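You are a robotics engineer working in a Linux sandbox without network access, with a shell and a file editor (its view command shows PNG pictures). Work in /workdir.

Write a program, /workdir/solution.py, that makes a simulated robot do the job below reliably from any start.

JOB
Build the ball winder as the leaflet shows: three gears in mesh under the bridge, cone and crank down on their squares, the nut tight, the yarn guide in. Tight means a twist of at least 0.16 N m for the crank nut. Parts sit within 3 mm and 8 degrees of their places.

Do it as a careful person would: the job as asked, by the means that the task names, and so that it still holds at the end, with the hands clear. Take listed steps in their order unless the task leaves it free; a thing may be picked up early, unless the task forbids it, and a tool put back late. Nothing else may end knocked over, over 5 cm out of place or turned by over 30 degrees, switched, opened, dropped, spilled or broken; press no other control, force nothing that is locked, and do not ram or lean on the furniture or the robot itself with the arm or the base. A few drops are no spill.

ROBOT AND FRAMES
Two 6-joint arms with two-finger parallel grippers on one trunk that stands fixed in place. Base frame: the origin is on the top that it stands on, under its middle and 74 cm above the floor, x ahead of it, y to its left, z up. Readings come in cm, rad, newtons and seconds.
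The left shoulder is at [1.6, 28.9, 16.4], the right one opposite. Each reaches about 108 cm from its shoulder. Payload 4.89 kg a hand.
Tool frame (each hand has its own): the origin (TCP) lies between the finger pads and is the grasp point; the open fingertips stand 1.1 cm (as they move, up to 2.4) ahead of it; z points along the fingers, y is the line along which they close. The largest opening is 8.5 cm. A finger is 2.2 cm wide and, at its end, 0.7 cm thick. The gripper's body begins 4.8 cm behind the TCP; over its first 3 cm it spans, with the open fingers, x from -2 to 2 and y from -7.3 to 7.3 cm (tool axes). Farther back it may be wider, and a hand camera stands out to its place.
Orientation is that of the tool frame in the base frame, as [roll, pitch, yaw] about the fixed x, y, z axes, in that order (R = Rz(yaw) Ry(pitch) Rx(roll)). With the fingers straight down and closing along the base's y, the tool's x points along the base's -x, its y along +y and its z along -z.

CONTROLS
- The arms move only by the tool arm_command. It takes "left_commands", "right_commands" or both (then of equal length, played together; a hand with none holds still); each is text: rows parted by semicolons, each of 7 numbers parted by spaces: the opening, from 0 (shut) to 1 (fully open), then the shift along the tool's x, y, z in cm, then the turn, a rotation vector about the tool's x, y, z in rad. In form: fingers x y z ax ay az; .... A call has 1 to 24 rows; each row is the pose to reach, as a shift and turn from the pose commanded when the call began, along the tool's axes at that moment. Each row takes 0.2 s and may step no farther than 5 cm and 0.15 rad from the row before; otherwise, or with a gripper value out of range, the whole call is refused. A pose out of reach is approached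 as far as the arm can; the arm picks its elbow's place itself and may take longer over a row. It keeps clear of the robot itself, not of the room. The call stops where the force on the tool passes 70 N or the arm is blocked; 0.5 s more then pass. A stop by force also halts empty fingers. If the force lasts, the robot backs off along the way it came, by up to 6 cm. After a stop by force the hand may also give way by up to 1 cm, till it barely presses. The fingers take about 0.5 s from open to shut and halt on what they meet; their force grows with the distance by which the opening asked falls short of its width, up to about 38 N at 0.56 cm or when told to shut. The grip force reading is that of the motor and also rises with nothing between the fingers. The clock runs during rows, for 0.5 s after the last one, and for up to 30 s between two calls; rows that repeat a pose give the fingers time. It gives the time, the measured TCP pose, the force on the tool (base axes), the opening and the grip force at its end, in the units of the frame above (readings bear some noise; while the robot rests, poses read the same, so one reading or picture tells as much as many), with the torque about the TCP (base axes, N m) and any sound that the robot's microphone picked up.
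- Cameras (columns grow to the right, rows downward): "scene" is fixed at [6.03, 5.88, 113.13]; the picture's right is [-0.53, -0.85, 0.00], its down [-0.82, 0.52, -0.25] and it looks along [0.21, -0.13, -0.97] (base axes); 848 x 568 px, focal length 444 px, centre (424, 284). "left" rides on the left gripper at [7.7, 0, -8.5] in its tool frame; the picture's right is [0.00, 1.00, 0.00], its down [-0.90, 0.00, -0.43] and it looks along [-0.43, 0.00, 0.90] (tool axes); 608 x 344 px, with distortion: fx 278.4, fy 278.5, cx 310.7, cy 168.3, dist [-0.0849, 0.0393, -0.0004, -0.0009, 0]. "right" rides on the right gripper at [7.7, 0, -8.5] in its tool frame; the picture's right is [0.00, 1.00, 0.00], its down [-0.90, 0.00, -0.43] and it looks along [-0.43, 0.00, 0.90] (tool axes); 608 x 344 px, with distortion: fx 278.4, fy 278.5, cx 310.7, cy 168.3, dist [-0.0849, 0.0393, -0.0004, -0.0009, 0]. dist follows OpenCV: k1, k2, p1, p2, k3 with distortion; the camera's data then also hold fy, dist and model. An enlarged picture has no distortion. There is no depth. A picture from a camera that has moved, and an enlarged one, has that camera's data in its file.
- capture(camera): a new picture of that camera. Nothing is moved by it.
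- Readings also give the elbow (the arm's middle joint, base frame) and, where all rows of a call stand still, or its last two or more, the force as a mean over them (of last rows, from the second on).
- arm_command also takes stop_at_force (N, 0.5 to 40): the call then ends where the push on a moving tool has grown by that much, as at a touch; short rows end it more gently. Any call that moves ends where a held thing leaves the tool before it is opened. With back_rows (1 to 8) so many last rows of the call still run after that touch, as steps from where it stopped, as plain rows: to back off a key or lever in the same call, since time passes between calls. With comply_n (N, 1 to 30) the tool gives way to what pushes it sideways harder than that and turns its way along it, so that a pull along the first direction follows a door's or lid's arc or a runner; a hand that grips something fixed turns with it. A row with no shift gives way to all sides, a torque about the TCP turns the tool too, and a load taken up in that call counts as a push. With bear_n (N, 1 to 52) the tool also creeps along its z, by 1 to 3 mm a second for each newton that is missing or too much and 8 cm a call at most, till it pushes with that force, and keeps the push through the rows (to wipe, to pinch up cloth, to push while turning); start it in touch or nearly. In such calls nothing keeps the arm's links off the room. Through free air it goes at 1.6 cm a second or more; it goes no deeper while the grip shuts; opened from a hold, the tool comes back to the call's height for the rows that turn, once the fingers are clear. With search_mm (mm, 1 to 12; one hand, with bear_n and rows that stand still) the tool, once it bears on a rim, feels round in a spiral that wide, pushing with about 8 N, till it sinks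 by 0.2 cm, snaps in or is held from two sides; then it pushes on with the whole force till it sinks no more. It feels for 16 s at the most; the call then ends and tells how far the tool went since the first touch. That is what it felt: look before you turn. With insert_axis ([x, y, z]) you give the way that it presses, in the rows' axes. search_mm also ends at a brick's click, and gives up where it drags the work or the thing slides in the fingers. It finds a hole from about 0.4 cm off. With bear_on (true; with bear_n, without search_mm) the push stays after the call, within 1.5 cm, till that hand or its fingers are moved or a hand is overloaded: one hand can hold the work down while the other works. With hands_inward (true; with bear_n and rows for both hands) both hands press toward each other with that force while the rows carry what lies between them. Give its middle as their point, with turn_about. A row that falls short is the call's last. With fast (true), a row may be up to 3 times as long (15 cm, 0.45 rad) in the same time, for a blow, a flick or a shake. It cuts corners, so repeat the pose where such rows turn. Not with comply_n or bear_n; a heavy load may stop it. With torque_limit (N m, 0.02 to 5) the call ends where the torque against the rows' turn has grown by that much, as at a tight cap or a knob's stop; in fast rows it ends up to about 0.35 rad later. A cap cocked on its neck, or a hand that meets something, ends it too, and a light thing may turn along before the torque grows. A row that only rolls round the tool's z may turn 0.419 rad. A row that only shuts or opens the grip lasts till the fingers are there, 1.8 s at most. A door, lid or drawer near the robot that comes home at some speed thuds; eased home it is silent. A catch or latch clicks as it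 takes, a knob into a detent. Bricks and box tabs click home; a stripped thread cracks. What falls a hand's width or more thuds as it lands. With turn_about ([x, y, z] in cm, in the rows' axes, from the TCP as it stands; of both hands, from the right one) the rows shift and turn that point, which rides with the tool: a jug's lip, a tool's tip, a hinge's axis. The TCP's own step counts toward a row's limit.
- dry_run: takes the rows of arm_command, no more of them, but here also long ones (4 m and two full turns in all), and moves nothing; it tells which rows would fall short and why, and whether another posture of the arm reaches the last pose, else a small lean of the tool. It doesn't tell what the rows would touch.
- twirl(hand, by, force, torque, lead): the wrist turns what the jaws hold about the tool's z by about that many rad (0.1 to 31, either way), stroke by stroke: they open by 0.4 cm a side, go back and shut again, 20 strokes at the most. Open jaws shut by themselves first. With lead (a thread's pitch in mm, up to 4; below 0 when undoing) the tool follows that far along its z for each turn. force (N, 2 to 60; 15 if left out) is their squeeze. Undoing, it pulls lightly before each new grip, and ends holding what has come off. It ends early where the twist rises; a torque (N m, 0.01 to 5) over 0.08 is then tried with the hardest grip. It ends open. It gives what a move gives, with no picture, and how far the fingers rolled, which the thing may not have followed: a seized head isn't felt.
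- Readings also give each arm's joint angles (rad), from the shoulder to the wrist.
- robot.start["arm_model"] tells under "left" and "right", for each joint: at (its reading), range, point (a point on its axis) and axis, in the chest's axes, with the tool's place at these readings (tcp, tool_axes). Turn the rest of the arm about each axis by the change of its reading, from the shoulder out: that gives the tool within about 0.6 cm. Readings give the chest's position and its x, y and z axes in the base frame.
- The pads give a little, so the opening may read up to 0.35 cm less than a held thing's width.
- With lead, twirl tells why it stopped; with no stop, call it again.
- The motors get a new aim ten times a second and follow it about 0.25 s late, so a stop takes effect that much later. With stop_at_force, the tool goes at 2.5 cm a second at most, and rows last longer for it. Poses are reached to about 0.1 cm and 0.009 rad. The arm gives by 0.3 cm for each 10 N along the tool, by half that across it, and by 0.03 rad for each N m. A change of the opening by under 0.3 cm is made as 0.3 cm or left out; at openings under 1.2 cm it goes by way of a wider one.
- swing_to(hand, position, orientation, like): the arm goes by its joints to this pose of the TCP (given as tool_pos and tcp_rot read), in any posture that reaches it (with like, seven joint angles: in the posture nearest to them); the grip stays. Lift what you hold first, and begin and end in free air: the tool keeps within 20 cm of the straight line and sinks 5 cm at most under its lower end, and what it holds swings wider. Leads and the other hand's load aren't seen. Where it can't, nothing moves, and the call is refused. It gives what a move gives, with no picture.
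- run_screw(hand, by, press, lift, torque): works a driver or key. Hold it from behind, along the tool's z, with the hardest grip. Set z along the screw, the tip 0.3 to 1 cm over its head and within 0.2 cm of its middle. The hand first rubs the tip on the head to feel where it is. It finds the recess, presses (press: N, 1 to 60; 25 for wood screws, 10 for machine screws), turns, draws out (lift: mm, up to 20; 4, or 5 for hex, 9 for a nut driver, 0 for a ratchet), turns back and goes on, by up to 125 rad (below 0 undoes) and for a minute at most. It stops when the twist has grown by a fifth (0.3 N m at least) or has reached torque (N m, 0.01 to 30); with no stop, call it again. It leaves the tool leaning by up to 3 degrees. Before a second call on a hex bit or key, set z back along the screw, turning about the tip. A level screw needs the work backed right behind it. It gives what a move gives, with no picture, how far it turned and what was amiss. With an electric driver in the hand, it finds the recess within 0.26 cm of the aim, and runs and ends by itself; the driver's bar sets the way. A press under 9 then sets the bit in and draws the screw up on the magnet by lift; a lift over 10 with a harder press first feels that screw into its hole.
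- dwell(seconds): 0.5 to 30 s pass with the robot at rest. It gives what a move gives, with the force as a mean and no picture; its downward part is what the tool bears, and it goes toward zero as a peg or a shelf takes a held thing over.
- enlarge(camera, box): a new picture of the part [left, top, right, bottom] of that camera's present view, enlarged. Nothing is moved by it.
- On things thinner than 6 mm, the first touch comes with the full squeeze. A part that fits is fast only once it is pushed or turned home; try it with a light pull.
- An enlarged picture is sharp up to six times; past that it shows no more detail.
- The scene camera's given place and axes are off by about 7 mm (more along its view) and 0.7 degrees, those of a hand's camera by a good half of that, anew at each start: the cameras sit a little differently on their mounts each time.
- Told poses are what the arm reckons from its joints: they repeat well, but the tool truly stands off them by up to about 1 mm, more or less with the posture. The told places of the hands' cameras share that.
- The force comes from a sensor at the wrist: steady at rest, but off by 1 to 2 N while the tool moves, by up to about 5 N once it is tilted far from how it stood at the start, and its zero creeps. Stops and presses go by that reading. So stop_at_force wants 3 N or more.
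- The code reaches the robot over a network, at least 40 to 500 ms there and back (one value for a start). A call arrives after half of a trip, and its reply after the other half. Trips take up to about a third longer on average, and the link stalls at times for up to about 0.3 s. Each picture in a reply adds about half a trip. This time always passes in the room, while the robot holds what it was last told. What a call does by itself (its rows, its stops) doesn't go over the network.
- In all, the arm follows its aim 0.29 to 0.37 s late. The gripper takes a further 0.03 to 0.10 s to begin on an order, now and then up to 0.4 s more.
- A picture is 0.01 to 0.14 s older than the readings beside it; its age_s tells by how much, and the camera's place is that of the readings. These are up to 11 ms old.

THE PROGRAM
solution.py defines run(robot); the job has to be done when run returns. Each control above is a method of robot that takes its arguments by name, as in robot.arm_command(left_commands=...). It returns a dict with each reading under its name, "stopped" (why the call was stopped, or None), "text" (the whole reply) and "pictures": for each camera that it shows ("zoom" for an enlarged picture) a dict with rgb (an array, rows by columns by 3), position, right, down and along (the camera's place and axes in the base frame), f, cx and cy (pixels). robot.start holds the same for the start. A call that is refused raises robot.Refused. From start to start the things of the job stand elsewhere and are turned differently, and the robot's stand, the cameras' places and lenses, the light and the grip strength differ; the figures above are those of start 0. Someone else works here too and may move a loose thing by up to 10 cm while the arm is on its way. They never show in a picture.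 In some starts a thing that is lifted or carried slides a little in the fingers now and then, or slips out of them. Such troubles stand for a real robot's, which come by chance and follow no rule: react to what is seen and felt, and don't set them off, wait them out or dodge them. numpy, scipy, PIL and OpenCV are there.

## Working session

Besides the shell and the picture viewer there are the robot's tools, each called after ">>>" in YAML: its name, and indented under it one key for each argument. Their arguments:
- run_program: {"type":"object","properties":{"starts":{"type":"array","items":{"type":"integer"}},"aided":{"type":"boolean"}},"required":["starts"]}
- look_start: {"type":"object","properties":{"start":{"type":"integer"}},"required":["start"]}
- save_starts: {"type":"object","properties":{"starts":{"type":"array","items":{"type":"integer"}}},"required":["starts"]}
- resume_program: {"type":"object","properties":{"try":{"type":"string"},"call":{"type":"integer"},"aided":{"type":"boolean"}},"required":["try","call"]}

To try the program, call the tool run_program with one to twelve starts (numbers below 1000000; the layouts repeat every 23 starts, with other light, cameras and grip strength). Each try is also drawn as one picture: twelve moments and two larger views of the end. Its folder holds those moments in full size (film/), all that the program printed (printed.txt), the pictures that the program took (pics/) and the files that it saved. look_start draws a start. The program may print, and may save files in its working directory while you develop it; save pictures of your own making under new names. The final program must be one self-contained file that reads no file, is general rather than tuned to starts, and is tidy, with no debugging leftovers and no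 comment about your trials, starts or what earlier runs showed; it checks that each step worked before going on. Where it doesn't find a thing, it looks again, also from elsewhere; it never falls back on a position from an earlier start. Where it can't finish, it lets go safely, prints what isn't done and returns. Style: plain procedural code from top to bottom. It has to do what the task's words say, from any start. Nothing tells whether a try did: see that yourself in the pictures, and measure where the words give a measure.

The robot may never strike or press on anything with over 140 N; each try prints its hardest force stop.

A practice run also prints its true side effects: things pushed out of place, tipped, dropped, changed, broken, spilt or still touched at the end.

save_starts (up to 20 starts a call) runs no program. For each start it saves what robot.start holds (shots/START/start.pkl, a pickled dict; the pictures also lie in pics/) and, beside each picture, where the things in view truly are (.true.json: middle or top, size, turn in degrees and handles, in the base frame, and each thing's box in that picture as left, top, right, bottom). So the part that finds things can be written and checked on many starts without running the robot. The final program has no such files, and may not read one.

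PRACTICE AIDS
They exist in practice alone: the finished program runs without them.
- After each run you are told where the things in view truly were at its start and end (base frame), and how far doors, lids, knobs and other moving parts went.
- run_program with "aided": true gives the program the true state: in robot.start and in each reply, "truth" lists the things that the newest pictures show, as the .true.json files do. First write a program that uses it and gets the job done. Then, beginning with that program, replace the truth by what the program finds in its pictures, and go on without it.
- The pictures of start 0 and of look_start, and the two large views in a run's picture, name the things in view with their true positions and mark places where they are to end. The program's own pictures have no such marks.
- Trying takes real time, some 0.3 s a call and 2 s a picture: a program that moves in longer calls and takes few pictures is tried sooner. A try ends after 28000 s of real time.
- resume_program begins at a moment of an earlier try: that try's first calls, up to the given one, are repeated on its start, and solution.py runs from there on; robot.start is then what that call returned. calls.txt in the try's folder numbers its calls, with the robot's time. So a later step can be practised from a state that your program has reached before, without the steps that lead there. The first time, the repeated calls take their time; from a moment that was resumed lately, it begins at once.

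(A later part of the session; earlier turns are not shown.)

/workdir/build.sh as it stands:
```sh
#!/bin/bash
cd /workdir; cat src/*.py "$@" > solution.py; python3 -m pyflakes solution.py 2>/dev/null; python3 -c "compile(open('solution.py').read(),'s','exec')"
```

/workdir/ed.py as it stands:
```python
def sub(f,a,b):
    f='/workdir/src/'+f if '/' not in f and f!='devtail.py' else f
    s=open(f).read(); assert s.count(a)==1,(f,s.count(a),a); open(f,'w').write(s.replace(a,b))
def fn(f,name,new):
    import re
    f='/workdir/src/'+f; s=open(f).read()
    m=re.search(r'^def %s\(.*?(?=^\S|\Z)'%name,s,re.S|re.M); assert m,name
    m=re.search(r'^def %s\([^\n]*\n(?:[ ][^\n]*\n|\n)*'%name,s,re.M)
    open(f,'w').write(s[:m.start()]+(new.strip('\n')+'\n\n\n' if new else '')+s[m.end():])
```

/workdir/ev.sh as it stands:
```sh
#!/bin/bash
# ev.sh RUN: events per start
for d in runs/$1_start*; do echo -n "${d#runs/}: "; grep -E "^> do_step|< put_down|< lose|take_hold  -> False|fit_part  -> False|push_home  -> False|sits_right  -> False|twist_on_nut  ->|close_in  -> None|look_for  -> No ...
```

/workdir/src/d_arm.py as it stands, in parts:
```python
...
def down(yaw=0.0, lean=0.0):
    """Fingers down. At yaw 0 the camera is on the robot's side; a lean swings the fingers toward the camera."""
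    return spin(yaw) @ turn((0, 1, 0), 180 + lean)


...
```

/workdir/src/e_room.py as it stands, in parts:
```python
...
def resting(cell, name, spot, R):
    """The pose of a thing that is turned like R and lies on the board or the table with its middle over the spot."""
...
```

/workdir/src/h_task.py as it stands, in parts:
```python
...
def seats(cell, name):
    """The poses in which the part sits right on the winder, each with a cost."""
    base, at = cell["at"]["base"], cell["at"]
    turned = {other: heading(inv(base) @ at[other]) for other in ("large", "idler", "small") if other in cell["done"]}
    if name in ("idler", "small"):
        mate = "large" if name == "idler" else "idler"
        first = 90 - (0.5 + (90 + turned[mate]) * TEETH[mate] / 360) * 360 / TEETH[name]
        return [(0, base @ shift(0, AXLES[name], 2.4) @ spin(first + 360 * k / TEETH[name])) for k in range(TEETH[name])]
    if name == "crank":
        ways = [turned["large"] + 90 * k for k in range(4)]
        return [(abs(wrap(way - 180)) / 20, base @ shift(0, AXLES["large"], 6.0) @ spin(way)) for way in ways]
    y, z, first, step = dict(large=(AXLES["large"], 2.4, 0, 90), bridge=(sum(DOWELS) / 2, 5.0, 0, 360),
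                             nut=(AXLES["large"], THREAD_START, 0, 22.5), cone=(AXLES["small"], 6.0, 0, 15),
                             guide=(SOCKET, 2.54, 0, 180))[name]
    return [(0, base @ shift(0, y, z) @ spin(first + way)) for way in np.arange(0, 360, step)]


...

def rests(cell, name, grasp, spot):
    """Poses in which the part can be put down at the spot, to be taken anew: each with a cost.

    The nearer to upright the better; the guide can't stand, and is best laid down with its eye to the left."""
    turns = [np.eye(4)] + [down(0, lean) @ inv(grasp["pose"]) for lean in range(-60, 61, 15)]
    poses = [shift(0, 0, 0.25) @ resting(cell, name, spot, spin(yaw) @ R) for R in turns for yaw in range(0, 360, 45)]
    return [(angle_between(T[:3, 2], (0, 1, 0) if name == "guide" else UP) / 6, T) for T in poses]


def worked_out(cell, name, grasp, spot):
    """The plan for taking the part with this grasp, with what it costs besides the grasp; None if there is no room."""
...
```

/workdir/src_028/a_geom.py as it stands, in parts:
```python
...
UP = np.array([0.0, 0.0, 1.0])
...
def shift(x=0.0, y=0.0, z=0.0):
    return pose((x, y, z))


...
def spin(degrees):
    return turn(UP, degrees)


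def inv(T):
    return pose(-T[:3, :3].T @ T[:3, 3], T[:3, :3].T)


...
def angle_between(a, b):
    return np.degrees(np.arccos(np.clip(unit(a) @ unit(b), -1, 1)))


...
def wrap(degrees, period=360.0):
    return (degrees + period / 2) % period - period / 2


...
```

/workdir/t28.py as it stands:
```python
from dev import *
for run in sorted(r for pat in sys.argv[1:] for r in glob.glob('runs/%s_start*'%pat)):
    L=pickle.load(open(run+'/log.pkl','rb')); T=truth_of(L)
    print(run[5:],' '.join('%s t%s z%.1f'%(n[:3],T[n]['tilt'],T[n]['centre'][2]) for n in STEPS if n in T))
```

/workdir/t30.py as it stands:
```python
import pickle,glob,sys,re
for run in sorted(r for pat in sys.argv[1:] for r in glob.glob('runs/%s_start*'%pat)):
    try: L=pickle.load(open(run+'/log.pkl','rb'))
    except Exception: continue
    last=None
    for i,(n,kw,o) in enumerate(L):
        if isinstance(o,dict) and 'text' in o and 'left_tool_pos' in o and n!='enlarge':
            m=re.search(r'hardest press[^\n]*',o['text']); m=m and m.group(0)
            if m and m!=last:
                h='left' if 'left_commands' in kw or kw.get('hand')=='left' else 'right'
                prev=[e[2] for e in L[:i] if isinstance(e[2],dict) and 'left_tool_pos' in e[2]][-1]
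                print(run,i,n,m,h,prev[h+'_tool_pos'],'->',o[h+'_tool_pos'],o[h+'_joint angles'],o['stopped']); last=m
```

>>> run_program:
  starts: [83,90,91,92,93,94,95,96]
  aided: true

```text
start 83: the program ran to its end; ended at 738 s after 341 calls; force stops 0; side effects: none; picture: runs/031_start83/film.png
truly, at the start (base frame, cm): large gear middle [17.9, 26.5, 3.3], turned -1.0 degrees; idler gear middle [30.8, 30.5, 2.1], turned 158.0 degrees; small gear middle [42.4, 6.1, 3.3], turned 171.0 degrees; gear bridge middle [34.2, 2.0, 2.2], turned -90.0 degrees; winding cone middle [34.6, -19.6, 4.9], turned -134.0 degrees; winder crank middle [11.4, -13.7, 2.7], turned 22.0 degrees; yarn guide middle [28.7, -29.0, 6.5], turned -90.0 degrees; ball winder leaflet middle [58.1, -0.5, 13.3], turned -90.0 degrees; winder project board middle [30.7, 2.0, 1.4], turned -90.0 degrees
truly, at the end (base frame, cm): large gear middle [22.5, 8.2, 4.7], turned 0.0 degrees; idler gear middle [22.6, 1.8, 3.5], turned 121.0 degrees; small gear middle [22.6, -2.4, 4.7], turned 125.0 degrees; gear bridge middle [22.5, 3.8, 5.4], turned -89.0 degrees; winding cone middle [22.7, -2.4, 9.9], turned -145.0 degrees; winder crank middle [20.1, 8.1, 8.0], turned -180.0 degrees; yarn guide middle [22.7, -9.2, 7.7], turned 2.0 degrees; crank nut middle [22.4, 8.2, 8.1], turned 126.0 degrees
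The winder is built.
cpu 91 s, pictures 71

start 90: the program ran to its end; ended at 822 s after 428 calls; force stops 0; side effects: none; picture: runs/031_start90/film.png
truly, at the start (base frame, cm): large gear middle [11.9, -4.3, 2.9], turned 83.0 degrees; small gear middle [33.4, 21.7, 3.3], turned -6.0 degrees; gear bridge middle [34.2, 2.1, 2.2], turned -90.0 degrees; winding cone middle [28.7, -19.0, 4.9], turned -90.0 degrees; yarn guide middle [28.7, -29.0, 6.5], turned -90.0 degrees; crank nut middle [24.7, -29.7, 1.9], turned 73.0 degrees; ball winder leaflet middle [58.5, 2.0, 13.3], turned -90.0 degrees; winder project board middle [30.7, 2.0, 1.4], turned -90.0 degrees
truly, at the end (base frame, cm): large gear middle [22.7, 8.2, 4.7], turned 0.0 degrees; idler gear middle [22.7, 1.8, 3.5], turned -20.0 degrees; small gear middle [22.7, -2.5, 4.7], turned -55.0 degrees; gear bridge middle [22.7, 3.8, 5.4], turned -90.0 degrees; winding cone middle [22.7, -2.5, 9.9], turned -55.0 degrees; winder crank middle [20.3, 8.2, 8.0], turned 180.0 degrees; yarn guide middle [22.7, -9.2, 7.7], turned -180.0 degrees; crank nut middle [22.6, 8.2, 8.1], turned 10.0 degrees
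The winder is built.
cpu 139 s, pictures 84

start 91: the program ran to its end; ended at 705 s after 355 calls; force stops 0; side effects: none; picture: runs/031_start91/film.png
truly, at the start (base frame, cm): idler gear middle [36.8, 30.0, 2.1], turned 37.0 degrees; small gear middle [40.7, 13.5, 3.3], turned -34.0 degrees; gear bridge middle [39.2, -3.0, 2.2], turned -90.0 degrees; winding cone middle [33.7, -24.0, 4.9], turned -90.0 degrees; winder crank middle [18.0, -28.5, 2.8], turned -20.0 degrees; yarn guide middle [33.7, -34.0, 6.5], turned -90.0 degrees; crank nut middle [28.6, -41.4, 1.9], turned -66.0 degrees; ball winder leaflet middle [63.5, -3.0, 13.3], turned -90.0 degrees; winder project board middle [35.7, -3.0, 1.4], turned -90.0 degrees; winder base middle [27.7, -3.0, 4.7], turned -90.0 degrees
truly, at the end (base frame, cm): large gear middle [27.6, 3.2, 4.7], turned 0.0 degrees; gear bridge middle [27.6, -1.2, 5.4], turned -90.0 degrees; winding cone middle [27.7, -7.4, 9.9], turned -89.0 degrees; winder crank middle [25.2, 3.2, 8.0], turned 180.0 degrees; yarn guide middle [27.7, -14.2, 7.7], turned 0.0 degrees; crank nut middle [27.6, 3.2, 8.1], turned -79.0 degrees
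The winder is built.
cpu 160 s, pictures 73

start 92: the program ran to its end; ended at 821 s after 341 calls; force stops 0; side effects: none; picture: runs/031_start92/film.png
truly, at the start (base frame, cm): idler gear middle [36.9, 32.2, 2.1], turned 68.0 degrees; small gear middle [38.9, 14.9, 3.3], turned -53.0 degrees; gear bridge middle [39.2, -2.9, 2.2], turned -90.0 degrees; winding cone middle [45.6, -21.3, 4.9], turned -108.0 degrees; winder crank middle [18.0, -32.6, 2.8], turned -50.0 degrees; yarn guide middle [33.7, -34.0, 6.5], turned -90.0 degrees; ball winder leaflet middle [63.5, -3.0, 13.3], turned -90.0 degrees; winder project board middle [35.7, -3.0, 1.4], turned -90.0 degrees; winder base middle [27.7, -3.0, 4.7], turned -90.0 degrees
truly, at the end (base frame, cm): large gear middle [27.8, 3.2, 4.7], turned 180.0 degrees; idler gear middle [27.8, -3.2, 3.5], turned 20.0 degrees; small gear middle [27.7, -7.4, 4.7], turned -92.0 degrees; gear bridge middle [27.8, -1.2, 5.4], turned -90.0 degrees; winding cone middle [27.7, -7.4, 9.9], turned -94.0 degrees; winder crank middle [25.4, 3.2, 8.0], turned 179.0 degrees; yarn guide middle [27.7, -14.2, 7.7], turned 0.0 degrees; crank nut middle [27.8, 3.2, 8.1], turned 169.0 degrees
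The winder is built.
cpu 75 s, pictures 70

start 93: the program ran to its end; ended at 730 s after 309 calls; force stops 0; side effects: none; picture: runs/031_start93/film.png
truly, at the start (base frame, cm): large gear middle [23.3, 23.1, 3.3], turned -158.0 degrees; idler gear middle [34.2, 34.5, 2.1], turned -52.0 degrees; small gear middle [40.3, 3.4, 3.3], turned -161.0 degrees; gear bridge middle [34.2, -3.0, 2.2], turned -90.0 degrees; winding cone middle [33.6, -21.2, 4.9], turned -78.0 degrees; winder crank middle [11.8, -7.8, 2.2], turned 62.0 degrees; yarn guide middle [28.7, -34.0, 6.5], turned -90.0 degrees; crank nut middle [23.7, -32.0, 1.9], turned 77.0 degrees; ball winder leaflet middle [58.5, -3.0, 13.3], turned -90.0 degrees; winder project board middle [30.7, -3.0, 1.4], turned -90.0 degrees; winder base middle [22.7, -3.0, 4.7], turned -90.0 degrees
truly, at the end (base frame, cm): large gear middle [22.6, 3.1, 4.7], turned -179.0 degrees; idler gear middle [22.7, -3.3, 3.5], turned -100.0 degrees; small gear middle [22.7, -7.5, 4.7], turned 162.0 degrees; gear bridge middle [22.6, -1.2, 5.4], turned -89.0 degrees; winding cone middle [22.7, -7.5, 9.9], turned -108.0 degrees; winder crank middle [20.2, 3.1, 8.0], turned -179.0 degrees; yarn guide middle [22.7, -14.3, 7.7], turned 0.0 degrees; crank nut middle [22.6, 3.1, 8.1], turned 80.0 degrees
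The winder is built.
cpu 41 s, pictures 65

start 94: the program ran to its end; ended at 599 s after 302 calls; force stops 0; side effects: none; picture: runs/031_start94/film.png
truly, at the start (base frame, cm): large gear middle [12.1, 27.9, 2.9], turned -152.0 degrees; idler gear middle [31.2, 30.1, 2.1], turned -28.0 degrees; small gear middle [42.9, 3.3, 3.3], turned 25.0 degrees; gear bridge middle [34.2, 2.0, 2.2], turned -90.0 degrees; winding cone middle [31.5, -20.0, 4.9], turned -54.0 degrees; winder crank middle [12.5, -23.6, 2.8], turned -135.0 degrees; yarn guide middle [28.7, -29.0, 6.5], turned -90.0 degrees; crank nut middle [13.0, -17.0, 1.0], turned -61.0 degrees; ball winder leaflet middle [58.2, 1.2, 13.3], turned -89.0 degrees; winder project board middle [30.7, 2.0, 1.4], turned -90.0 degrees
truly, at the end (base frame, cm): large gear middle [22.6, 8.2, 4.7], turned -90.0 degrees; idler gear middle [22.6, 1.8, 3.5], turned -99.0 degrees; small gear middle [22.6, -2.5, 4.7], turned 20.0 degrees; gear bridge middle [22.6, 3.8, 5.4], turned -90.0 degrees; winding cone middle [22.7, -2.5, 9.9], turned -70.0 degrees; winder crank middle [20.2, 8.2, 8.0], turned -180.0 degrees; yarn guide middle [22.7, -9.2, 7.7], turned -180.0 degrees; crank nut middle [22.5, 8.2, 8.1], turned -35.0 degrees
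The winder is built.
cpu 63 s, pictures 65

start 95: the program ran to its end; ended at 659 s after 335 calls; force stops 0; side effects: none; picture: runs/031_start95/film.png
truly, at the start (base frame, cm): large gear middle [17.7, 26.8, 3.3], turned -124.0 degrees; idler gear middle [31.8, 31.6, 2.1], turned 6.0 degrees; small gear middle [42.6, 0.6, 3.3], turned 25.0 degrees; gear bridge middle [34.2, 2.0, 2.2], turned -90.0 degrees; winding cone middle [32.7, -19.3, 4.9], turned 70.0 degrees; winder crank middle [13.0, 11.4, 2.6], turned -89.0 degrees; yarn guide middle [28.7, -29.0, 6.5], turned -90.0 degrees; crank nut middle [21.3, -35.0, 1.9], turned 88.0 degrees; ball winder leaflet middle [58.2, 3.9, 13.3], turned -91.0 degrees; winder project board middle [30.7, 2.0, 1.4], turned -90.0 degrees
truly, at the end (base frame, cm): large gear middle [22.6, 8.2, 4.7], turned -90.0 degrees; idler gear middle [22.7, 1.8, 3.5], turned -80.0 degrees; small gear middle [22.7, -2.4, 4.7], turned -18.0 degrees; gear bridge middle [22.6, 3.9, 5.4], turned -90.0 degrees; winding cone middle [22.7, -2.4, 9.9], turned 73.0 degrees; winder crank middle [20.2, 8.2, 8.0], turned -180.0 degrees; yarn guide middle [22.7, -9.2, 7.7], turned 0.0 degrees; crank nut middle [22.6, 8.2, 8.1], turned -145.0 degrees
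The winder is built.
cpu 53 s, pictures 68

start 96: the program ran to its end; ended at 687 s after 354 calls; force stops 0; side effects: none; picture: runs/031_start96/film.png
truly, at the start (base frame, cm): large gear middle [20.9, 28.1, 3.3], turned -79.0 degrees; idler gear middle [32.8, 31.6, 2.1], turned -150.0 degrees; small gear middle [37.2, 21.2, 3.3], turned -61.0 degrees; gear bridge middle [34.2, 2.0, 2.2], turned -90.0 degrees; winding cone middle [36.8, -17.3, 4.9], turned -114.0 degrees; winder crank middle [11.3, -26.8, 2.7], turned 34.0 degrees; yarn guide middle [28.7, -29.0, 6.5], turned -90.0 degrees; crank nut middle [20.5, -35.9, 1.9], turned -138.0 degrees; ball winder leaflet middle [58.5, 2.0, 13.3], turned -90.0 degrees; winder project board middle [30.7, 2.0, 1.4], turned -90.0 degrees
truly, at the end (base frame, cm): large gear middle [22.6, 8.2, 4.7], turned -90.0 degrees; idler gear middle [22.6, 1.8, 3.5], turned 160.0 degrees; small gear middle [22.6, -2.5, 4.7], turned -125.0 degrees; gear bridge middle [22.6, 3.8, 5.4], turned -90.0 degrees; winding cone middle [22.6, -2.5, 9.9], turned -125.0 degrees; winder crank middle [22.5, 10.5, 8.1], turned 91.0 degrees; yarn guide middle [22.7, -9.3, 7.7], turned 1.0 degrees; crank nut middle [22.6, 8.2, 8.1], turned -100.0 degrees
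The winder is built.
cpu 89 s, pictures 74
```

```bash
cd /workdir; ./ev.sh 031; python3 t30.py 031; python3 t28.py 031; ls pics v | head -60; grep -n "do_step  *crank" -A42 runs/031_start96/notes.txt | cut -c1-200
```

```text
031_start83: [nu] pd pd 0.01 0.30 [gu] 
031_start90: [id] LOSE FIT! TH! [cr] pd [nu] pd 0.02 0.31 [gu] LOSE FIT! pd 
031_start91: [cr] pd LOSE FIT! [nu] pd srch 0.01 0.30 [gu] 
031_start92: [cr] pd [nu] pd srch 0.04 0.35 [gu] 
031_start93: [nu] TH! srch 0.04 0.43 [gu] 
031_start94: [nu] 0.05 0.34 [gu] 
031_start95: [cr] pd [nu] pd 0.02 0.25 [gu] 
031_start96: [la] CI! [cr] pd [nu] pd 0.03 0.36 [gu] 
031_start83 lar t0 z4.7 idl t0 z3.5 sma t0 z4.7 bri t0 z5.4 cra t3 z8.0 nut t0 z8.1 con t0 z9.9 gui t0 z7.7
031_start90 lar t0 z4.7 idl t0 z3.5 sma t0 z4.7 bri t0 z5.4 cra t3 z8.0 nut t0 z8.1 con t0 z9.9 gui t0 z7.7
031_start91 lar t0 z4.7 idl t0 z3.5 sma t0 z4.7 bri t0 z5.4 cra t3 z8.0 nut t0 z8.1 con t0 z9.9 gui t0 z7.7
031_start92 lar t0 z4.7 idl t0 z3.5 sma t0 z4.7 bri t0 z5.4 cra t3 z8.0 nut t0 z8.1 con t0 z9.9 gui t0 z7.7
031_start93 lar t0 z4.7 idl t0 z3.5 sma t0 z4.7 bri t0 z5.4 cra t3 z8.0 nut t0 z8.1 con t0 z9.9 gui t0 z7.7
031_start94 lar t0 z4.7 idl t0 z3.5 sma t0 z4.7 bri t0 z5.4 cra t3 z8.0 nut t0 z8.1 con t0 z9.9 gui t0 z7.7
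031_start95 lar t0 z4.7 idl t0 z3.5 sma t0 z4.7 bri t0 z5.4 cra t3 z8.0 nut t0 z8.1 con t0 z9.9 gui t0 z7.7
031_start96 lar t0 z4.7 idl t0 z3.5 sma t0 z4.7 bri t0 z5.4 cra t1 z8.1 nut t0 z8.1 con t0 z9.9 gui t0 z7.7
pics:

v:
a.png
b.png
c.png
scenes0.png
scenes1.png
scenes2.png
scenes3.png
148:> do_step  crank #167 t=250
149-  > look_for  crank #167 t=250
150-    > confirm  crank (9.41 -27.78 0.90 h30.0 t0.0) #167 t=250
151-      = locate  crank [pic38] (9.41 -27.78 0.90 h30.0 t0.0) -> [0.66 (9.60 -28.01 0.43 h33.8 t7.0)]  (5s)
152-      = locate  crank [pic38 pic39] (9.60 -28.01 0.43 h33.8 t7.0) -> [0.64 (9.61 -28.02 0.27 h33.8 t7.2)]  (6s)
153-    < confirm  -> [pic38 pic39]  (12s)
154-  < look_for  -> [pic38 pic39]  (12s)
155-  > close_in  crank [pic38 pic39] #177 t=267
156-    refined crank [pic40] 0.66 (9.55 -28.05 0.38 h33.8 t7.1) by [-0.05 -0.04  0.12] [ 0.43  0.18 -0.02]
157-    refined crank [pic38 pic39 pic40] 0.58 (9.58 -28.04 0.23 h33.8 t7.1) by [ 0.03  0.03 -0.15] [-0.3  -0.03  0.02]
158-  < close_in  -> plan[right direct=False cost=14.3 w=3.4/5.6 G=(5.39 0.35 4.56 h45.0 t20.0)]  
159-  = is_seated  crank -> False off [-12.92 -36.41  -5.62  -1.85  -6.88  33.92] 
160-  > take_hold  crank plan[right direct=False cost=14.3 w=3.4/5.6 G=(5.39 0.35 4.56 h45.0 t20.0)] #181 t=278
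161-    #183 t=283 arm_command {'stop_at_force': 8} [13.25, -24.73, 5.43] F [-0.5, 1.3, 1.1] M [-0.13, -0.03, 0.01] w 3.4 |  []
162-  < take_hold  -> True  
163-  > lift  crank plan[right direct=False cost=14.3 w=3.4/5.6 G=(5.39 0.35 4.56 h45.0 t20.0)] #184 t=284
164-  < lift  -> True  
165-  > put_down  crank plan[right direct=False cost=14.3 w=3.4/5.6 G=(5.39 0.35 4.56 h45.0 t20.0)] #185 t=285
166-    refined crank [pic41] 0.74 (9.37 -28.03 2.87 h33.9 t5.3) by [-0.1   0.03 -0.09] [-0.72  1.61  0.08]
167-    #191 t=297 arm_command {'stop_at_force': 5} [40.73, -27.69, 5.64] F [-0.5, 0.2, 1.0] M [0.0, -0.13, 0.03] w 1.56 | row 12 (right hand): the force on the tool changed by as much as was asked; [
168-  < put_down  -> None  
169-  > look_for  crank #193 t=300
170-    > confirm  crank (35.34 -27.96 0.92 h-0.0 t0.1) #193 t=300
171-      = locate  crank [pic42] (35.34 -27.96 0.92 h-0.0 t0.1) -> [0.69 (35.30 -28.00 1.07 h0.1 t0.4)]  
172-    < confirm  -> [pic42]  
173-  < look_for  -> [pic42]  
174-  > close_in  crank [pic42] #197 t=302
175-    refined crank [pic43] 0.78 (35.28 -28.01 1.02 h0.1 t0.1) by [ 0.   -0.01 -0.07] [0.04 0.59 0.01]
176-    refined crank [pic42 pic43] 0.73 (35.28 -28.01 1.02 h0.1 t0.0) by [-0.    0.    0.01] [-0.04 -0.14 -0.  ]
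177-  < close_in  -> plan[right direct=True cost=7.0 w=4.4/6.6 G=(2.53 0.00 2.86 h0.0 t10.0)]  
178-  = is_seated  crank -> False off [ 12.81 -36.2   -4.97  -0.04   0.     0.48] 
179-  > take_hold  crank plan[right direct=True cost=7.0 w=4.4/6.6 G=(2.53 0.00 2.86 h0.0 t10.0)] #201 t=307
180-    #203 t=310 arm_command {'stop_at_force': 8} [37.84, -27.98, 3.85] F [0.8, -0.3, 1.7] M [0.04, 0.09, 0.0] w 4.39 |  []
181-  < take_hold  -> True  
182-  > lift  crank plan[right direct=True cost=7.0 w=4.4/6.6 G=(2.53 0.00 2.86 h0.0 t10.0)] #204 t=312
183-  < lift  -> True  
184-  > fit_part  crank plan[right direct=True cost=7.0 w=4.4/6.6 G=(2.53 0.00 2.86 h0.0 t10.0)] #205 t=314
185-    = follow_base  [pic44] -> True (22.65 2.05 -0.00 h-0.2 t0.0) sup 0.88 
186-    refined crank [pic45] 0.46 (22.69 8.32 9.81 h89.4 t1.0) by [-0.06  0.06  0.04] [-0.92  0.24 -0.07]
187-    refined crank [pic45] 0.46 (22.69 8.32 9.81 h89.4 t1.0) by [-0.06 -0.12 -0.04] [ 3.11  0.21 -0.06]
188-    refined crank [pic45] 0.46 (22.69 8.32 9.81 h89.4 t1.0) by [-0.06 -0.04  0.05] [-0.91  0.25 -0.07]
189-    refined crank [pic45] 0.46 (22.68 8.37 9.77 h89.4 t1.0) by [-0.06 -0.06  0.44] [-4.9   0.31 -0.14]
190-    > push_home  right crank (22.67 8.27 6.00 h90.0 t0.0) #211 t=323
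```

View /workdir/runs/031_start96/film.png

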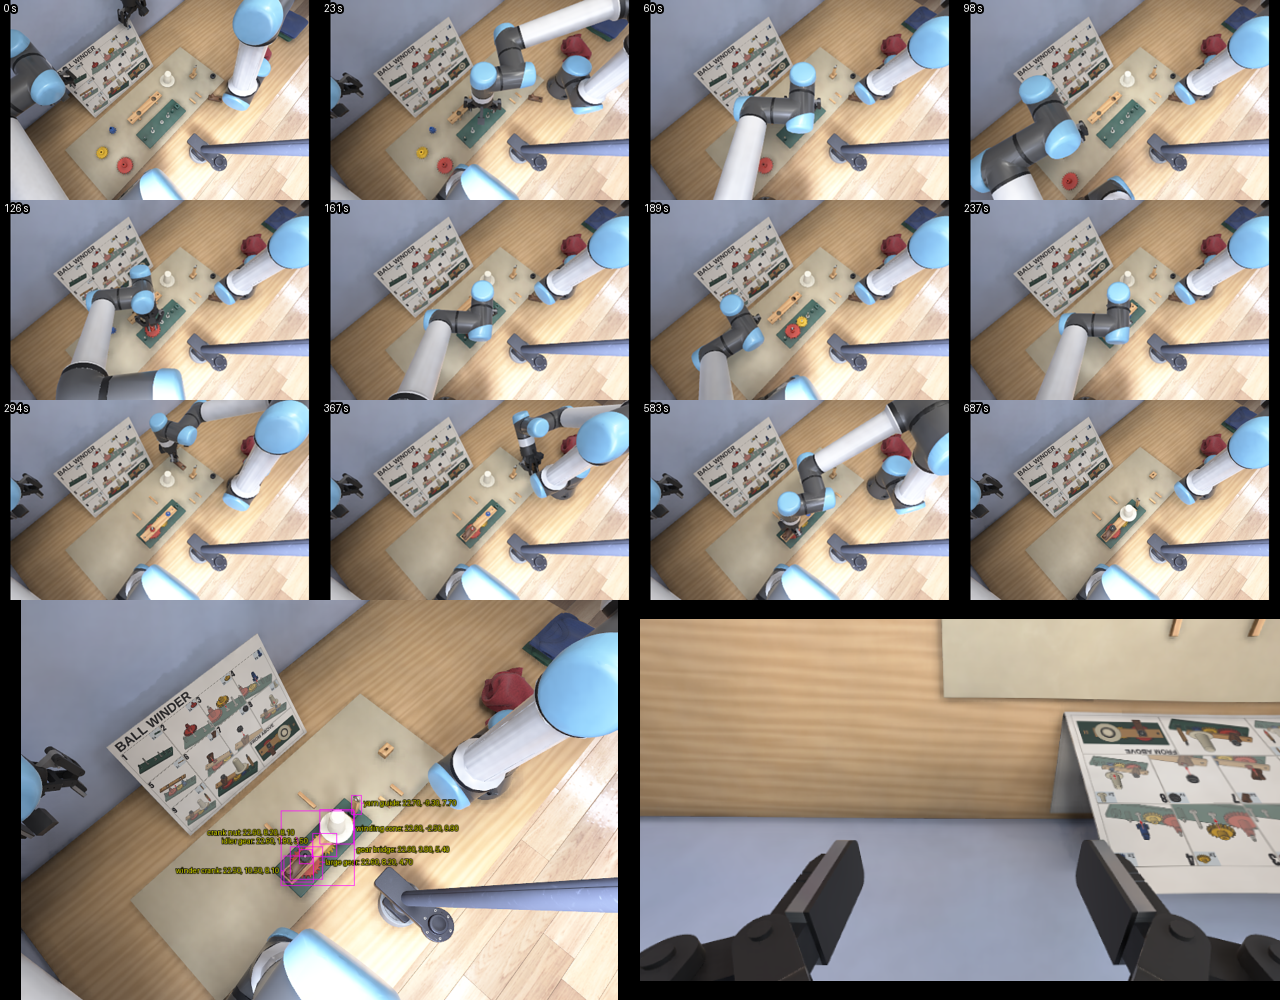

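```bash
cd /workdir && ls runs | head -40; ls runs/031_start96/film runs/001* runs/002* 2>/dev/null | head -60
```

```text
002_start1
004_start1
005_start1
006_start1
007_start1
008_start1
009_start0
009_start10
009_start12
009_start14
009_start17
009_start19
009_start2
009_start21
009_start3
009_start4
009_start6
009_start8
010_start8
011_start8
012_start8
013_start10
013_start14
013_start6
014_start8
015_start8
016_start8
017_start8
018_start8
019_start8
020_start8
021_start8
022_start1
022_start11
022_start16
022_start18
022_start20
022_start5
023_start1
023_start11
runs/002_start1:
pics

runs/031_start96/film:
00_0s.png
01_23s.png
02_60s.png
03_98s.png
04_126s.png
05_161s.png
06_189s.png
07_237s.png
08_294s.png
09_367s.png
10_583s.png
11_687s.png
```

```bash
cd /workdir && ls runs/002_start1/pics runs/004_start1/pics | head -40; python3 - <<'E'
import cv2,numpy as np
a=cv2.imread('runs/031_start96/film.png')
c=a[700:800,1090:1280][::-1,::-1]
b=cv2.imread('runs/031_start96/film/11_687s.png'); print(b.shape)
cv2.imwrite('v/a.png',cv2.resize(c,None,fx=6,fy=6,interpolation=cv2.INTER_CUBIC))
E
```

```text
runs/002_start1/pics:
000_left.json
000_left.png
000_right.json
000_right.png
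000_scene.json
000_scene.png

runs/004_start1/pics:
000_left.json
000_left.png
000_right.json
000_right.png
000_scene.json
000_scene.png
003_right.json
003_right.png
004_zoom.json
004_zoom.png
005_zoom.json
005_zoom.png
006_zoom.json
006_zoom.png
008_zoom.json
008_zoom.png
010_zoom.json
010_zoom.png
(400, 640, 3)
```

View /workdir/v/a.png

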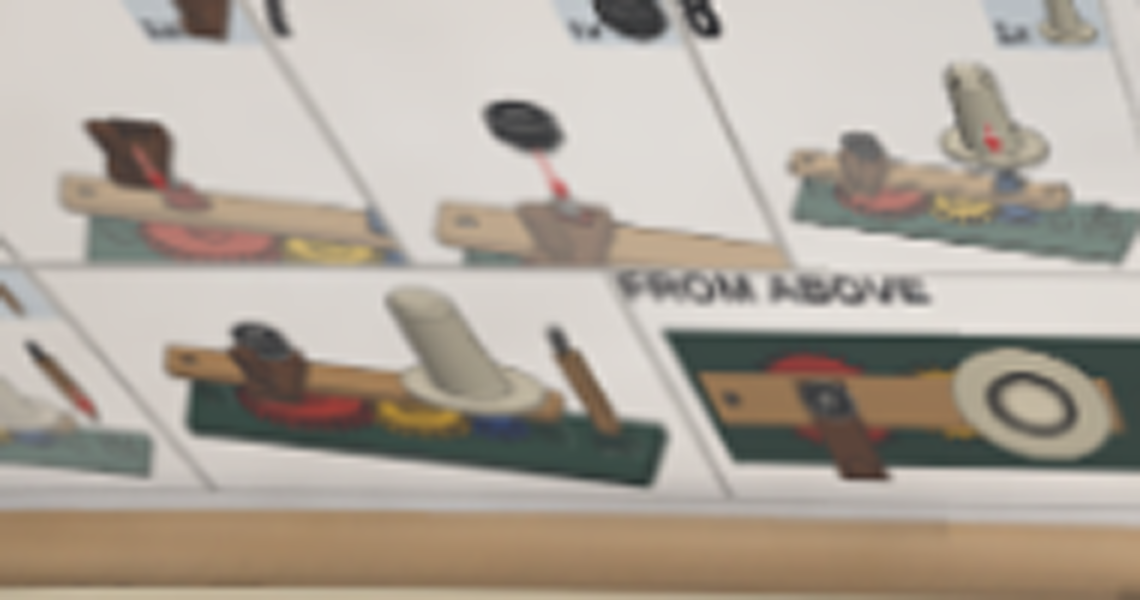

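```bash
cd /workdir && python3 - <<'E'
from ed import *
sub('h_task.py','abs(wrap(way - 180)) / 20, base','abs(wrap(way - 180)) / 6, base')
fn('h_task.py','rests','''def rests(cell, name, grasp, spot):
    """Poses in which the part can be put down at the spot, to be taken anew: each with a cost.

    The nearer to upright the better. The guide can't stand, and is best laid down with its eye to the left; the crank
    is best turned as it is to be fitted."""
    turns = [np.eye(4)] + [down(0, lean) @ inv(grasp["pose"]) for lean in range(-60, 61, 15)]
    poses = [shift(0, 0, 0.25) @ resting(cell, name, spot, spin(yaw) @ R) for R in turns for yaw in range(0, 360, 45)]
    return [(angle_between(T[:3, 2], (0, 1, 0) if name == "guide" else UP) / 6
             + (name == "crank") * angle_between(T[:3, 0], (-1, 0, 0)) / 60, T) for T in poses]
''')
E
python3 t26.py crank | tail -30; grep -n "do_step  *nut" -A32 runs/031_start93/notes.txt | cut -c1-200;  grep -n "do_step  *nut" -A52 runs/031_start83/notes.txt | cut -c1-200
```

```text
#0 025_start26 crank (13 11 2.6) t26: l c16 l4 ->t0 l DIRECT c1 l0  3s
#1 025_start29 crank (12 -17 2.7) t8: r DIRECT c4 l8  1s
#9 026_start35 crank (23 -41 2.5) t23: r DIRECT c9 l30  1s
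#10 026_start38 crank (19 -25 3.6) t8: r DIRECT c5 l12  1s
#11 026_start42 crank (20 -20 3.4) t18: r c14 l5 ->t0 r DIRECT c1 l0  2s
#12 026_start45 crank (18 -28 2.8) t9: r c15 l17 ->t0 r DIRECT c1 l0  2s
#17 027_start35 crank (23 -41 2.5) t23: r DIRECT c9 l30  1s
#19 027_start35 crank (10 2 1.3) t90: r c37 l30 ->t62 r c18 l21 ->t0 r DIRECT c1 l0  9s
#21 027_start35 crank (38 21 2.2) t90: l c22 l60 ->t15 l DIRECT c1 l0  9s
#25 027_start56 crank (25 3 7.8) t21: l DIRECT c3 l11  1s
#48 027_start61 crank (19 -25 3.6) t8: r DIRECT c5 l12  1s
#49 027_start61 crank (22 -6 4.8) t106: r c27 l42 ->t18 r DIRECT c1 l0  12s
#67 027_start65 crank (20 -20 3.4) t18: r c14 l5 ->t0 r DIRECT c1 l0  2s
#69 027_start65 crank (40 -11 2.0) t99: r c29 l0 ->t42 r DIRECT c1 l0  14s
#70 027_start65 crank (42 -24 2.2) t90: r c22 l30 ->t15 r DIRECT c1 l0  10s
#71 027_start65 crank (29 4 5.0) t42: l DIRECT c4 l42  1s
161:> do_step  nut #179 t=337
162-  > look_for  nut #179 t=337
163-    > confirm  nut (23.85 -32.00 0.90 h0.0 t0.0) #179 t=337
164-      = locate  nut [pic40] (23.85 -32.00 0.90 h0.0 t0.0) -> [0.79 (23.79 -31.93 1.00 h-2.0 t0.2)]  
165-    < confirm  -> [pic40]  
166-  < look_for  -> [pic40]  
167-  > close_in  nut [pic40] #183 t=344
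168-    refined nut [pic41] 0.64 (23.86 -31.92 0.98 h-2.1 t2.0) by [ 0.05 -0.   -0.02] [ 1.25 -1.38 -0.08]
169-    refined nut [pic40 pic41] 0.59 (23.90 -31.93 0.98 h-2.1 t3.7) by [ 0.01  0.   -0.01] [-0.75 -2.14 -0.05]
170-  < close_in  -> plan[right direct=False cost=15.6 w=3.7/6.8 G=(0.00 0.51 2.92 h90.0 t20.0)]  
171-  = is_seated  nut 1.00 -> False off [  2.39 -35.07  -7.05   1.39  -1.48  -0.  ] 
172-  > take_hold  nut plan[right direct=False cost=15.6 w=3.7/6.8 G=(0.00 0.51 2.92 h90.0 t20.0)] #187 t=352
173-    #189 t=357 arm_command {'stop_at_force': 8} [23.77, -31.48, 3.95] F [-0.5, -0.3, -0.3] M [0.01, -0.03, 0.05] w 3.72 |  []
174-  < take_hold  -> False  
175-  > look_for  nut #192 t=363
176-    > confirm  nut (23.86 -31.92 0.98 h-2.1 t2.0) #192 t=363
177-      = locate  nut [pic42] (23.86 -31.92 0.98 h-2.1 t2.0) -> [0.00 (23.86 -31.92 0.98 h-2.1 t2.0)]  
178-    < confirm  -> None  
179-    > search_near  nut (23.86 -31.92 0.98 h-2.1 t2.0) #196 t=367
180-      = locate  nut [pic43] (23.86 -31.92 0.98 h-2.1 t2.0) 13.00 -> [0.67 (30.76 -27.66 1.10 h5.7 t2.0)]  
181-      > confirm  nut (30.76 -27.66 1.10 h5.7 t2.0) #200 t=374
182-        = locate  nut [pic44] (30.76 -27.66 1.10 h5.7 t2.0) -> [0.61 (30.69 -27.69 0.99 h6.0 t0.2)]  
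183-      < confirm  -> [pic44]  
184-    < search_near  -> [pic44]  
185-  < look_for  -> [pic44]  
186-  > close_in  nut [pic44] #204 t=379
187-    refined nut [pic45] 0.56 (30.69 -27.71 1.01 h6.0 t0.2) by [-0.   -0.02  0.03] [-0.04  0.04 -0.06]
188-    refined nut [pic44 pic45] 0.56 (30.69 -27.70 1.01 h5.9 t0.2) by [ 0.    0.01 -0.01] [-0.04 -0.05 -0.01]
189-  < close_in  -> plan[right direct=True cost=1.3 w=4.6/6.8 G=(-0.00 -0.00 2.69 h22.5 t0.0)]  
190-  = is_seated  nut 1.00 -> False off [  4.68 -31.57  -7.03  -0.19  -0.14  -0.  ] 
191-  > take_hold  nut plan[right direct=True cost=1.3 w=4.6/6.8 G=(-0.00 -0.00 2.69 h22.5 t0.0)] #208 t=385
192-    #210 t=390 arm_command {'stop_at_force': 8} [30.75, -27.71, 3.7] F [0.7, 0.3, 0.8] M [-0.03, 0.13, 0.02] w 4.63 |  []
193-  < take_hold  -> True  
162:> do_step  nut #183 t=298
163-  > look_for  nut #183 t=298
164-    > confirm  nut (18.55 -42.50 0.00 h11.2 t0.0) #183 t=298
165-      = locate  nut [pic41] (18.55 -42.50 0.00 h11.2 t0.0) -> [0.59 (18.71 -41.30 1.52 h155.2 t90.2)]  
166-      = locate  nut [pic41 pic42] (18.71 -41.30 1.52 h155.2 t90.2) -> [0.58 (18.74 -41.30 1.43 h178.1 t90.1)]  
167-    < confirm  -> [pic41 pic42]  (5s)
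168-  < look_for  -> [pic41 pic42]  (5s)
169-  > close_in  nut [pic41 pic42] #191 t=312
170-    refined nut [pic43] 0.57 (18.74 -41.39 1.46 h177.8 t90.1) by [-0.01 -0.09  0.03] [-0.08 -0.19 -0.04]
171-    refined nut [pic41 pic42 pic43] 0.43 (18.71 -41.30 1.36 h178.1 t90.1) by [-0.03  0.09 -0.1 ] [0.07 0.22 0.03]
172-  < close_in  -> plan[right direct=False cost=30.3 w=4.4/6.6 G=(0.86 2.25 1.52 h-62.9 t69.4)]  (9s)
173-  = is_seated  nut 1.00 -> False off [ -1.86 -49.82  -6.59  89.6    0.14   0.  ] 
174-  > take_hold  nut plan[right direct=False cost=30.3 w=4.4/6.6 G=(0.86 2.25 1.52 h-62.9 t69.4)] #195 t=327
175-    #197 t=333 arm_command {'stop_at_force': 8} [19.5, -42.92, 3.72] F [1.4, -1.9, -1.3] M [0.34, 0.27, 0.0] w 4.47 |  []
176-  < take_hold  -> True  
177-  > lift  nut plan[right direct=False cost=30.3 w=4.4/6.6 G=(0.86 2.25 1.52 h-62.9 t69.4)] #198 t=334
178-  < lift  -> True  
179-  > put_down  nut plan[right direct=False cost=30.3 w=4.4/6.6 G=(0.86 2.25 1.52 h-62.9 t69.4)] #199 t=336
180-    refined nut [pic44] 0.09 (18.76 -41.48 4.10 h-1.2 t84.0) by [ 0.01 -0.1   0.22] [-6.21 -0.98 -0.18]
181-    refined nut [pic44] 0.06 (17.81 -40.83 3.82 h4.2 t83.5) by [-0.02 -0.03  0.13] [-0.49  3.43 -0.43]
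182-    refined nut [pic44] 0.08 (17.81 -40.79 3.92 h0.4 t85.8) by [ 0.03 -0.04  0.35] [-0.18  3.29 -1.04]
183-    refined nut [pic44] 0.09 (17.76 -40.75 2.88 h14.8 t80.2) by [ 0.02 -0.01 -0.28] [-2.25 -4.35  0.2 ]
184-    #205 t=348 arm_command {'stop_at_force': 5} [40.88, -13.19, 4.47] F [0.4, 0.6, 1.1] M [-0.08, 0.01, 0.0] w 1.91 | row 12 (right hand): the force on the tool changed by as much as was asked; []
185-  < put_down  -> None  
186-  > look_for  nut #207 t=352
187-    > confirm  nut (41.41 -12.31 1.81 h63.0 t69.4) #207 t=352
188-      = locate  nut [pic45] (41.41 -12.31 1.81 h63.0 t69.4) -> [0.71 (40.45 -12.26 2.44 h168.8 t90.2)]  
189-      = locate  nut [pic45 pic46] (40.45 -12.26 2.44 h168.8 t90.2) -> [0.65 (40.46 -12.25 2.37 h-168.5 t90.3)]  (3s)
190-    < confirm  -> [pic45 pic46]  (5s)
191-  < look_for  -> [pic45 pic46]  (5s)
192-  > close_in  nut [pic45 pic46] #215 t=361
193-    refined nut [pic47] 0.61 (40.48 -12.34 2.44 h-168.7 t90.4) by [ 0.02 -0.09  0.07] [ 0.1   0.01 -0.2 ]
194-    refined nut [pic45 pic46 pic47] 0.61 (40.47 -12.26 2.34 h-168.7 t90.1) by [ 0.    0.08 -0.1 ] [-0.29 -0.03  0.1 ]
195-  < close_in  -> plan[right direct=False cost=21.6 w=4.7/6.9 G=(-0.35 1.38 1.52 h104.2 t104.7)]  (24s)
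196-  = is_seated  nut 1.00 -> False off [ 23.05 -14.48  -5.7   86.92  21.9   -0.  ] 
197-  > take_hold  nut plan[right direct=False cost=21.6 w=4.7/6.9 G=(-0.35 1.38 1.52 h104.2 t104.7)] #219 t=393
198-    #221 t=398 arm_command {'stop_at_force': 8} [40.39, -13.81, 3.78] F [0.6, 0.0, 0.2] M [0.04, 0.12, 0.04] w 4.72 |  []
199-  < take_hold  -> True  
200-  > lift  nut plan[right direct=False cost=21.6 w=4.7/6.9 G=(-0.35 1.38 1.52 h104.2 t104.7)] #222 t=399
201-  < lift  -> True  
202-  > put_down  nut plan[right direct=False cost=21.6 w=4.7/6.9 G=(-0.35 1.38 1.52 h104.2 t104.7)] #223 t=401
203-    refined nut [pic48] 0.71 (40.41 -12.34 4.95 h-164.5 t90.2) by [-0.05 -0.06  0.04] [ 0.47  4.27 -0.21]
204-    #228 t=411 arm_command {'stop_at_force': 5} [41.77, -11.86, 3.05] F [0.9, -0.6, 1.8] M [-0.07, -0.15, -0.17] w 2.75 | row 11 (right hand): the force on the tool changed by as much as was asked
205-  < put_down  -> None  
206-  > look_for  nut #230 t=414
207-    > confirm  nut (41.72 -12.80 1.28 h-18.6 t15.6) #230 t=414
208-      = locate  nut [pic49] (41.72 -12.80 1.28 h-18.6 t15.6) -> [0.67 (41.75 -12.83 1.04 h3.2 t3.2)]  
209-      = locate  nut [pic49 pic50] (41.75 -12.83 1.04 h3.2 t3.2) -> [0.58 (41.72 -12.79 0.98 h3.2 t1.0)]  
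210-    < confirm  -> [pic49 pic50]  
211-  < look_for  -> [pic49 pic50]  
212-  > close_in  nut [pic49 pic50] #238 t=424
213-    refined nut [pic51] 0.61 (41.72 -12.77 1.00 h3.3 t0.2) by [0.01 0.   0.02] [0.82 0.54 0.07]
214-    refined nut [pic49 pic50 pic51] 0.56 (41.72 -12.79 1.01 h3.2 t0.7) by [-0.01 -0.01  0.01] [-0.66 -0.3  -0.12]
```

```bash
cd /workdir && cp -r src src_031 && sed -i 's/^_SALT, _CHANCE = .*/_SALT, _CHANCE = 2, 0.5/' devdrop.py && ./build.sh devdrop.py devtail.py
```

```text
(no output)
```

>>> run_program:
  starts: [97,98,99,100,101,102]
  aided: true

```text
start 97: the program ran to its end; ended at 8347 s after 3172 calls; force stops 0; side effects: none; picture: runs/032_start97/film.png
truly, at the start (base frame, cm): large gear middle [20.1, 37.1, 3.3], turned 142.0 degrees; idler gear middle [32.3, 38.7, 2.1], turned -126.0 degrees; small gear middle [33.6, 17.4, 3.3], turned -118.0 degrees; gear bridge middle [34.2, 2.0, 2.2], turned -90.0 degrees; winding cone middle [37.8, -15.8, 4.9], turned -95.0 degrees; winder crank middle [10.7, -24.3, 2.2], turned 32.0 degrees; yarn guide middle [28.7, -29.0, 6.5], turned -90.0 degrees; crank nut middle [24.9, -28.7, 1.9], turned -117.0 degrees; ball winder leaflet middle [58.1, 0.6, 13.3], turned -89.0 degrees; winder project board middle [30.7, 2.0, 1.4], turned -90.0 degrees
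truly, at the end (base frame, cm): large gear middle [22.5, 8.6, 4.7], turned 87.0 degrees; idler gear middle [22.2, 2.2, 3.5], turned 179.0 degrees; small gear middle [22.1, -2.0, 4.7], turned -60.0 degrees; gear bridge middle [22.3, 4.2, 5.4], turned -92.0 degrees; winding cone middle [37.8, -25.1, 4.9], turned -73.0 degrees; winder crank middle [37.7, 19.9, 3.1], turned 180.0 degrees; yarn guide middle [24.3, -14.1, 1.9], turned -19.0 degrees; crank nut middle [25.8, -1.7, 3.5], turned 87.0 degrees
FAILED crank
FAILED nut
FAILED cone
FAILED guide
The winder is built.
cpu 3396 s, pictures 598

start 98: the program ran to its end; ended at 2039 s after 792 calls; force stops 0; side effects: none; picture: runs/032_start98/film.png
truly, at the start (base frame, cm): large gear middle [17.5, 24.8, 3.3], turned -15.0 degrees; idler gear middle [31.8, 26.4, 2.1], turned 46.0 degrees; small gear middle [40.1, 19.5, 3.3], turned -78.0 degrees; gear bridge middle [34.2, 2.1, 2.2], turned -90.0 degrees; winding cone middle [34.2, -19.9, 4.9], turned 60.0 degrees; winder crank middle [11.7, -17.2, 2.7], turned 145.0 degrees; yarn guide middle [28.7, -29.0, 6.5], turned -90.0 degrees; ball winder leaflet middle [58.5, 2.0, 13.3], turned -90.0 degrees
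truly, at the end (base frame, cm): large gear middle [22.6, 8.2, 4.7], turned 0.0 degrees; idler gear middle [22.6, 1.8, 3.5], turned -20.0 degrees; gear bridge middle [22.6, 3.9, 5.4], turned -90.0 degrees; winding cone middle [22.5, -2.4, 9.9], turned 52.0 degrees; winder crank middle [8.0, 0.0, 1.3], turned -58.0 degrees; yarn guide middle [28.1, -10.0, 1.5], turned -4.0 degrees; crank nut middle [22.6, 8.2, 8.1], turned -57.0 degrees
FAILED crank
FAILED guide
The winder is built.
cpu 809 s, pictures 149

start 99: the program ran to its end; ended at 1534 s after 809 calls; force stops 0; side effects: none; picture: runs/032_start99/film.png
truly, at the start (base frame, cm): large gear middle [21.9, 17.6, 3.3], turned -96.0 degrees; idler gear middle [34.7, 34.3, 2.1], turned -95.0 degrees; small gear middle [44.5, 15.9, 3.3], turned 3.0 degrees; gear bridge middle [39.2, -3.0, 2.2], turned -90.0 degrees; winding cone middle [37.0, -25.0, 4.9], turned -13.0 degrees; winder crank middle [27.2, -39.5, 3.1], turned 12.0 degrees; yarn guide middle [33.7, -34.0, 6.5], turned -90.0 degrees; ball winder leaflet middle [63.2, -7.6, 13.3], turned -90.0 degrees; winder project board middle [35.7, -3.0, 1.4], turned -90.0 degrees
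truly, at the end (base frame, cm): large gear middle [27.4, 3.3, 4.7], turned -90.0 degrees; idler gear middle [27.5, -3.1, 3.5], turned -139.0 degrees; small gear middle [27.5, -7.3, 4.7], turned -52.0 degrees; gear bridge middle [38.9, 21.0, 1.4], turned -46.0 degrees; winding cone middle [27.5, -7.3, 9.9], turned -52.0 degrees; winder crank middle [25.0, 3.3, 8.0], turned 180.0 degrees; yarn guide middle [27.7, -14.1, 7.7], turned 2.0 degrees; crank nut middle [27.3, 3.3, 8.1], turned 58.0 degrees
FAILED bridge
The winder is built.
cpu 590 s, pictures 134

start 100: the program ran to its end; ended at 877 s after 444 calls; force stops 0; side effects: none; picture: runs/032_start100/film.png
truly, at the start (base frame, cm): large gear middle [29.8, 29.0, 3.3], turned -148.0 degrees; idler gear middle [43.8, 25.5, 2.1], turned 45.0 degrees; small gear middle [48.8, 2.2, 3.3], turned 123.0 degrees; gear bridge middle [39.2, -2.9, 2.2], turned -90.0 degrees; winding cone middle [42.2, -23.0, 4.9], turned 177.0 degrees; winder crank middle [30.1, -42.6, 3.1], turned -55.0 degrees; yarn guide middle [33.7, -34.0, 6.5], turned -90.0 degrees; ball winder leaflet middle [63.5, -3.0, 13.3], turned -90.0 degrees; winder project board middle [35.7, -3.0, 1.4], turned -90.0 degrees; winder base middle [27.7, -3.0, 4.7], turned -90.0 degrees
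truly, at the end (base frame, cm): large gear middle [27.4, 3.3, 4.7], turned -180.0 degrees; idler gear middle [27.4, -3.1, 3.5], turned -20.0 degrees; small gear middle [27.4, -7.3, 4.7], turned 89.0 degrees; gear bridge middle [27.3, -1.1, 5.4], turned -90.0 degrees; winding cone middle [27.4, -7.3, 9.9], turned 179.0 degrees; winder crank middle [25.0, 3.3, 8.0], turned 180.0 degrees; yarn guide middle [27.4, -14.1, 7.7], turned 1.0 degrees; crank nut middle [27.3, 3.3, 8.1], turned -80.0 degrees
The winder is built.
cpu 156 s, pictures 85

start 101: the program ran to its end; ended at 900 s after 458 calls; force stops 0; side effects: none; picture: runs/032_start101/film.png
truly, at the start (base frame, cm): large gear middle [22.2, 34.4, 3.3], turned -3.0 degrees; idler gear middle [31.1, 34.8, 2.1], turned 3.0 degrees; small gear middle [41.0, 13.5, 3.3], turned -144.0 degrees; gear bridge middle [34.2, 2.0, 2.2], turned -90.0 degrees; winding cone middle [37.9, -18.8, 4.9], turned 110.0 degrees; yarn guide middle [28.7, -29.0, 6.5], turned -90.0 degrees; ball winder leaflet middle [58.5, 2.0, 13.3], turned -90.0 degrees
truly, at the end (base frame, cm): large gear middle [22.6, 8.2, 4.7], turned 1.0 degrees; idler gear middle [22.6, 1.8, 3.5], turned -120.0 degrees; small gear middle [22.6, -2.4, 4.7], turned -160.0 degrees; gear bridge middle [22.6, 3.9, 5.4], turned -90.0 degrees; winding cone middle [22.6, -2.5, 9.9], turned 111.0 degrees; winder crank middle [20.2, 8.1, 8.0], turned -180.0 degrees; yarn guide middle [22.7, -9.2, 7.7], turned -179.0 degrees; crank nut middle [22.6, 8.2, 8.1], turned -11.0 degrees
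The winder is built.
cpu 200 s, pictures 84

start 102: the program ran to its end; ended at 1582 s after 773 calls; force stops 0; side effects: none; picture: runs/032_start102/film.png
truly, at the start (base frame, cm): large gear middle [13.0, 8.4, 2.4], turned 25.0 degrees; idler gear middle [37.4, 31.7, 2.1], turned 123.0 degrees; small gear middle [44.8, -0.8, 3.3], turned -156.0 degrees; gear bridge middle [39.2, -2.9, 2.2], turned -90.0 degrees; winding cone middle [33.7, -24.0, 4.9], turned -90.0 degrees; winder crank middle [22.9, -31.5, 3.1], turned -149.0 degrees; yarn guide middle [33.7, -34.0, 6.5], turned -90.0 degrees; crank nut middle [16.9, -18.9, 1.4], turned -95.0 degrees; ball winder leaflet middle [63.3, 1.9, 13.3], turned -91.0 degrees; winder project board middle [35.7, -3.0, 1.4], turned -90.0 degrees; winder base middle [27.7, -3.0, 4.7], turned -90.0 degrees
truly, at the end (base frame, cm): large gear middle [27.6, 3.3, 4.7], turned -180.0 degrees; idler gear middle [27.6, -3.1, 3.5], turned 40.0 degrees; small gear middle [27.7, -7.3, 4.7], turned -129.0 degrees; gear bridge middle [40.6, 20.5, 1.4], turned 135.0 degrees; winding cone middle [27.7, -7.3, 9.9], turned 49.0 degrees; winder crank middle [25.2, 3.3, 8.0], turned 180.0 degrees; yarn guide middle [27.7, -14.1, 7.7], turned 0.0 degrees; crank nut middle [27.6, 3.3, 8.1], turned -70.0 degrees
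FAILED bridge
The winder is built.
cpu 397 s, pictures 136
```

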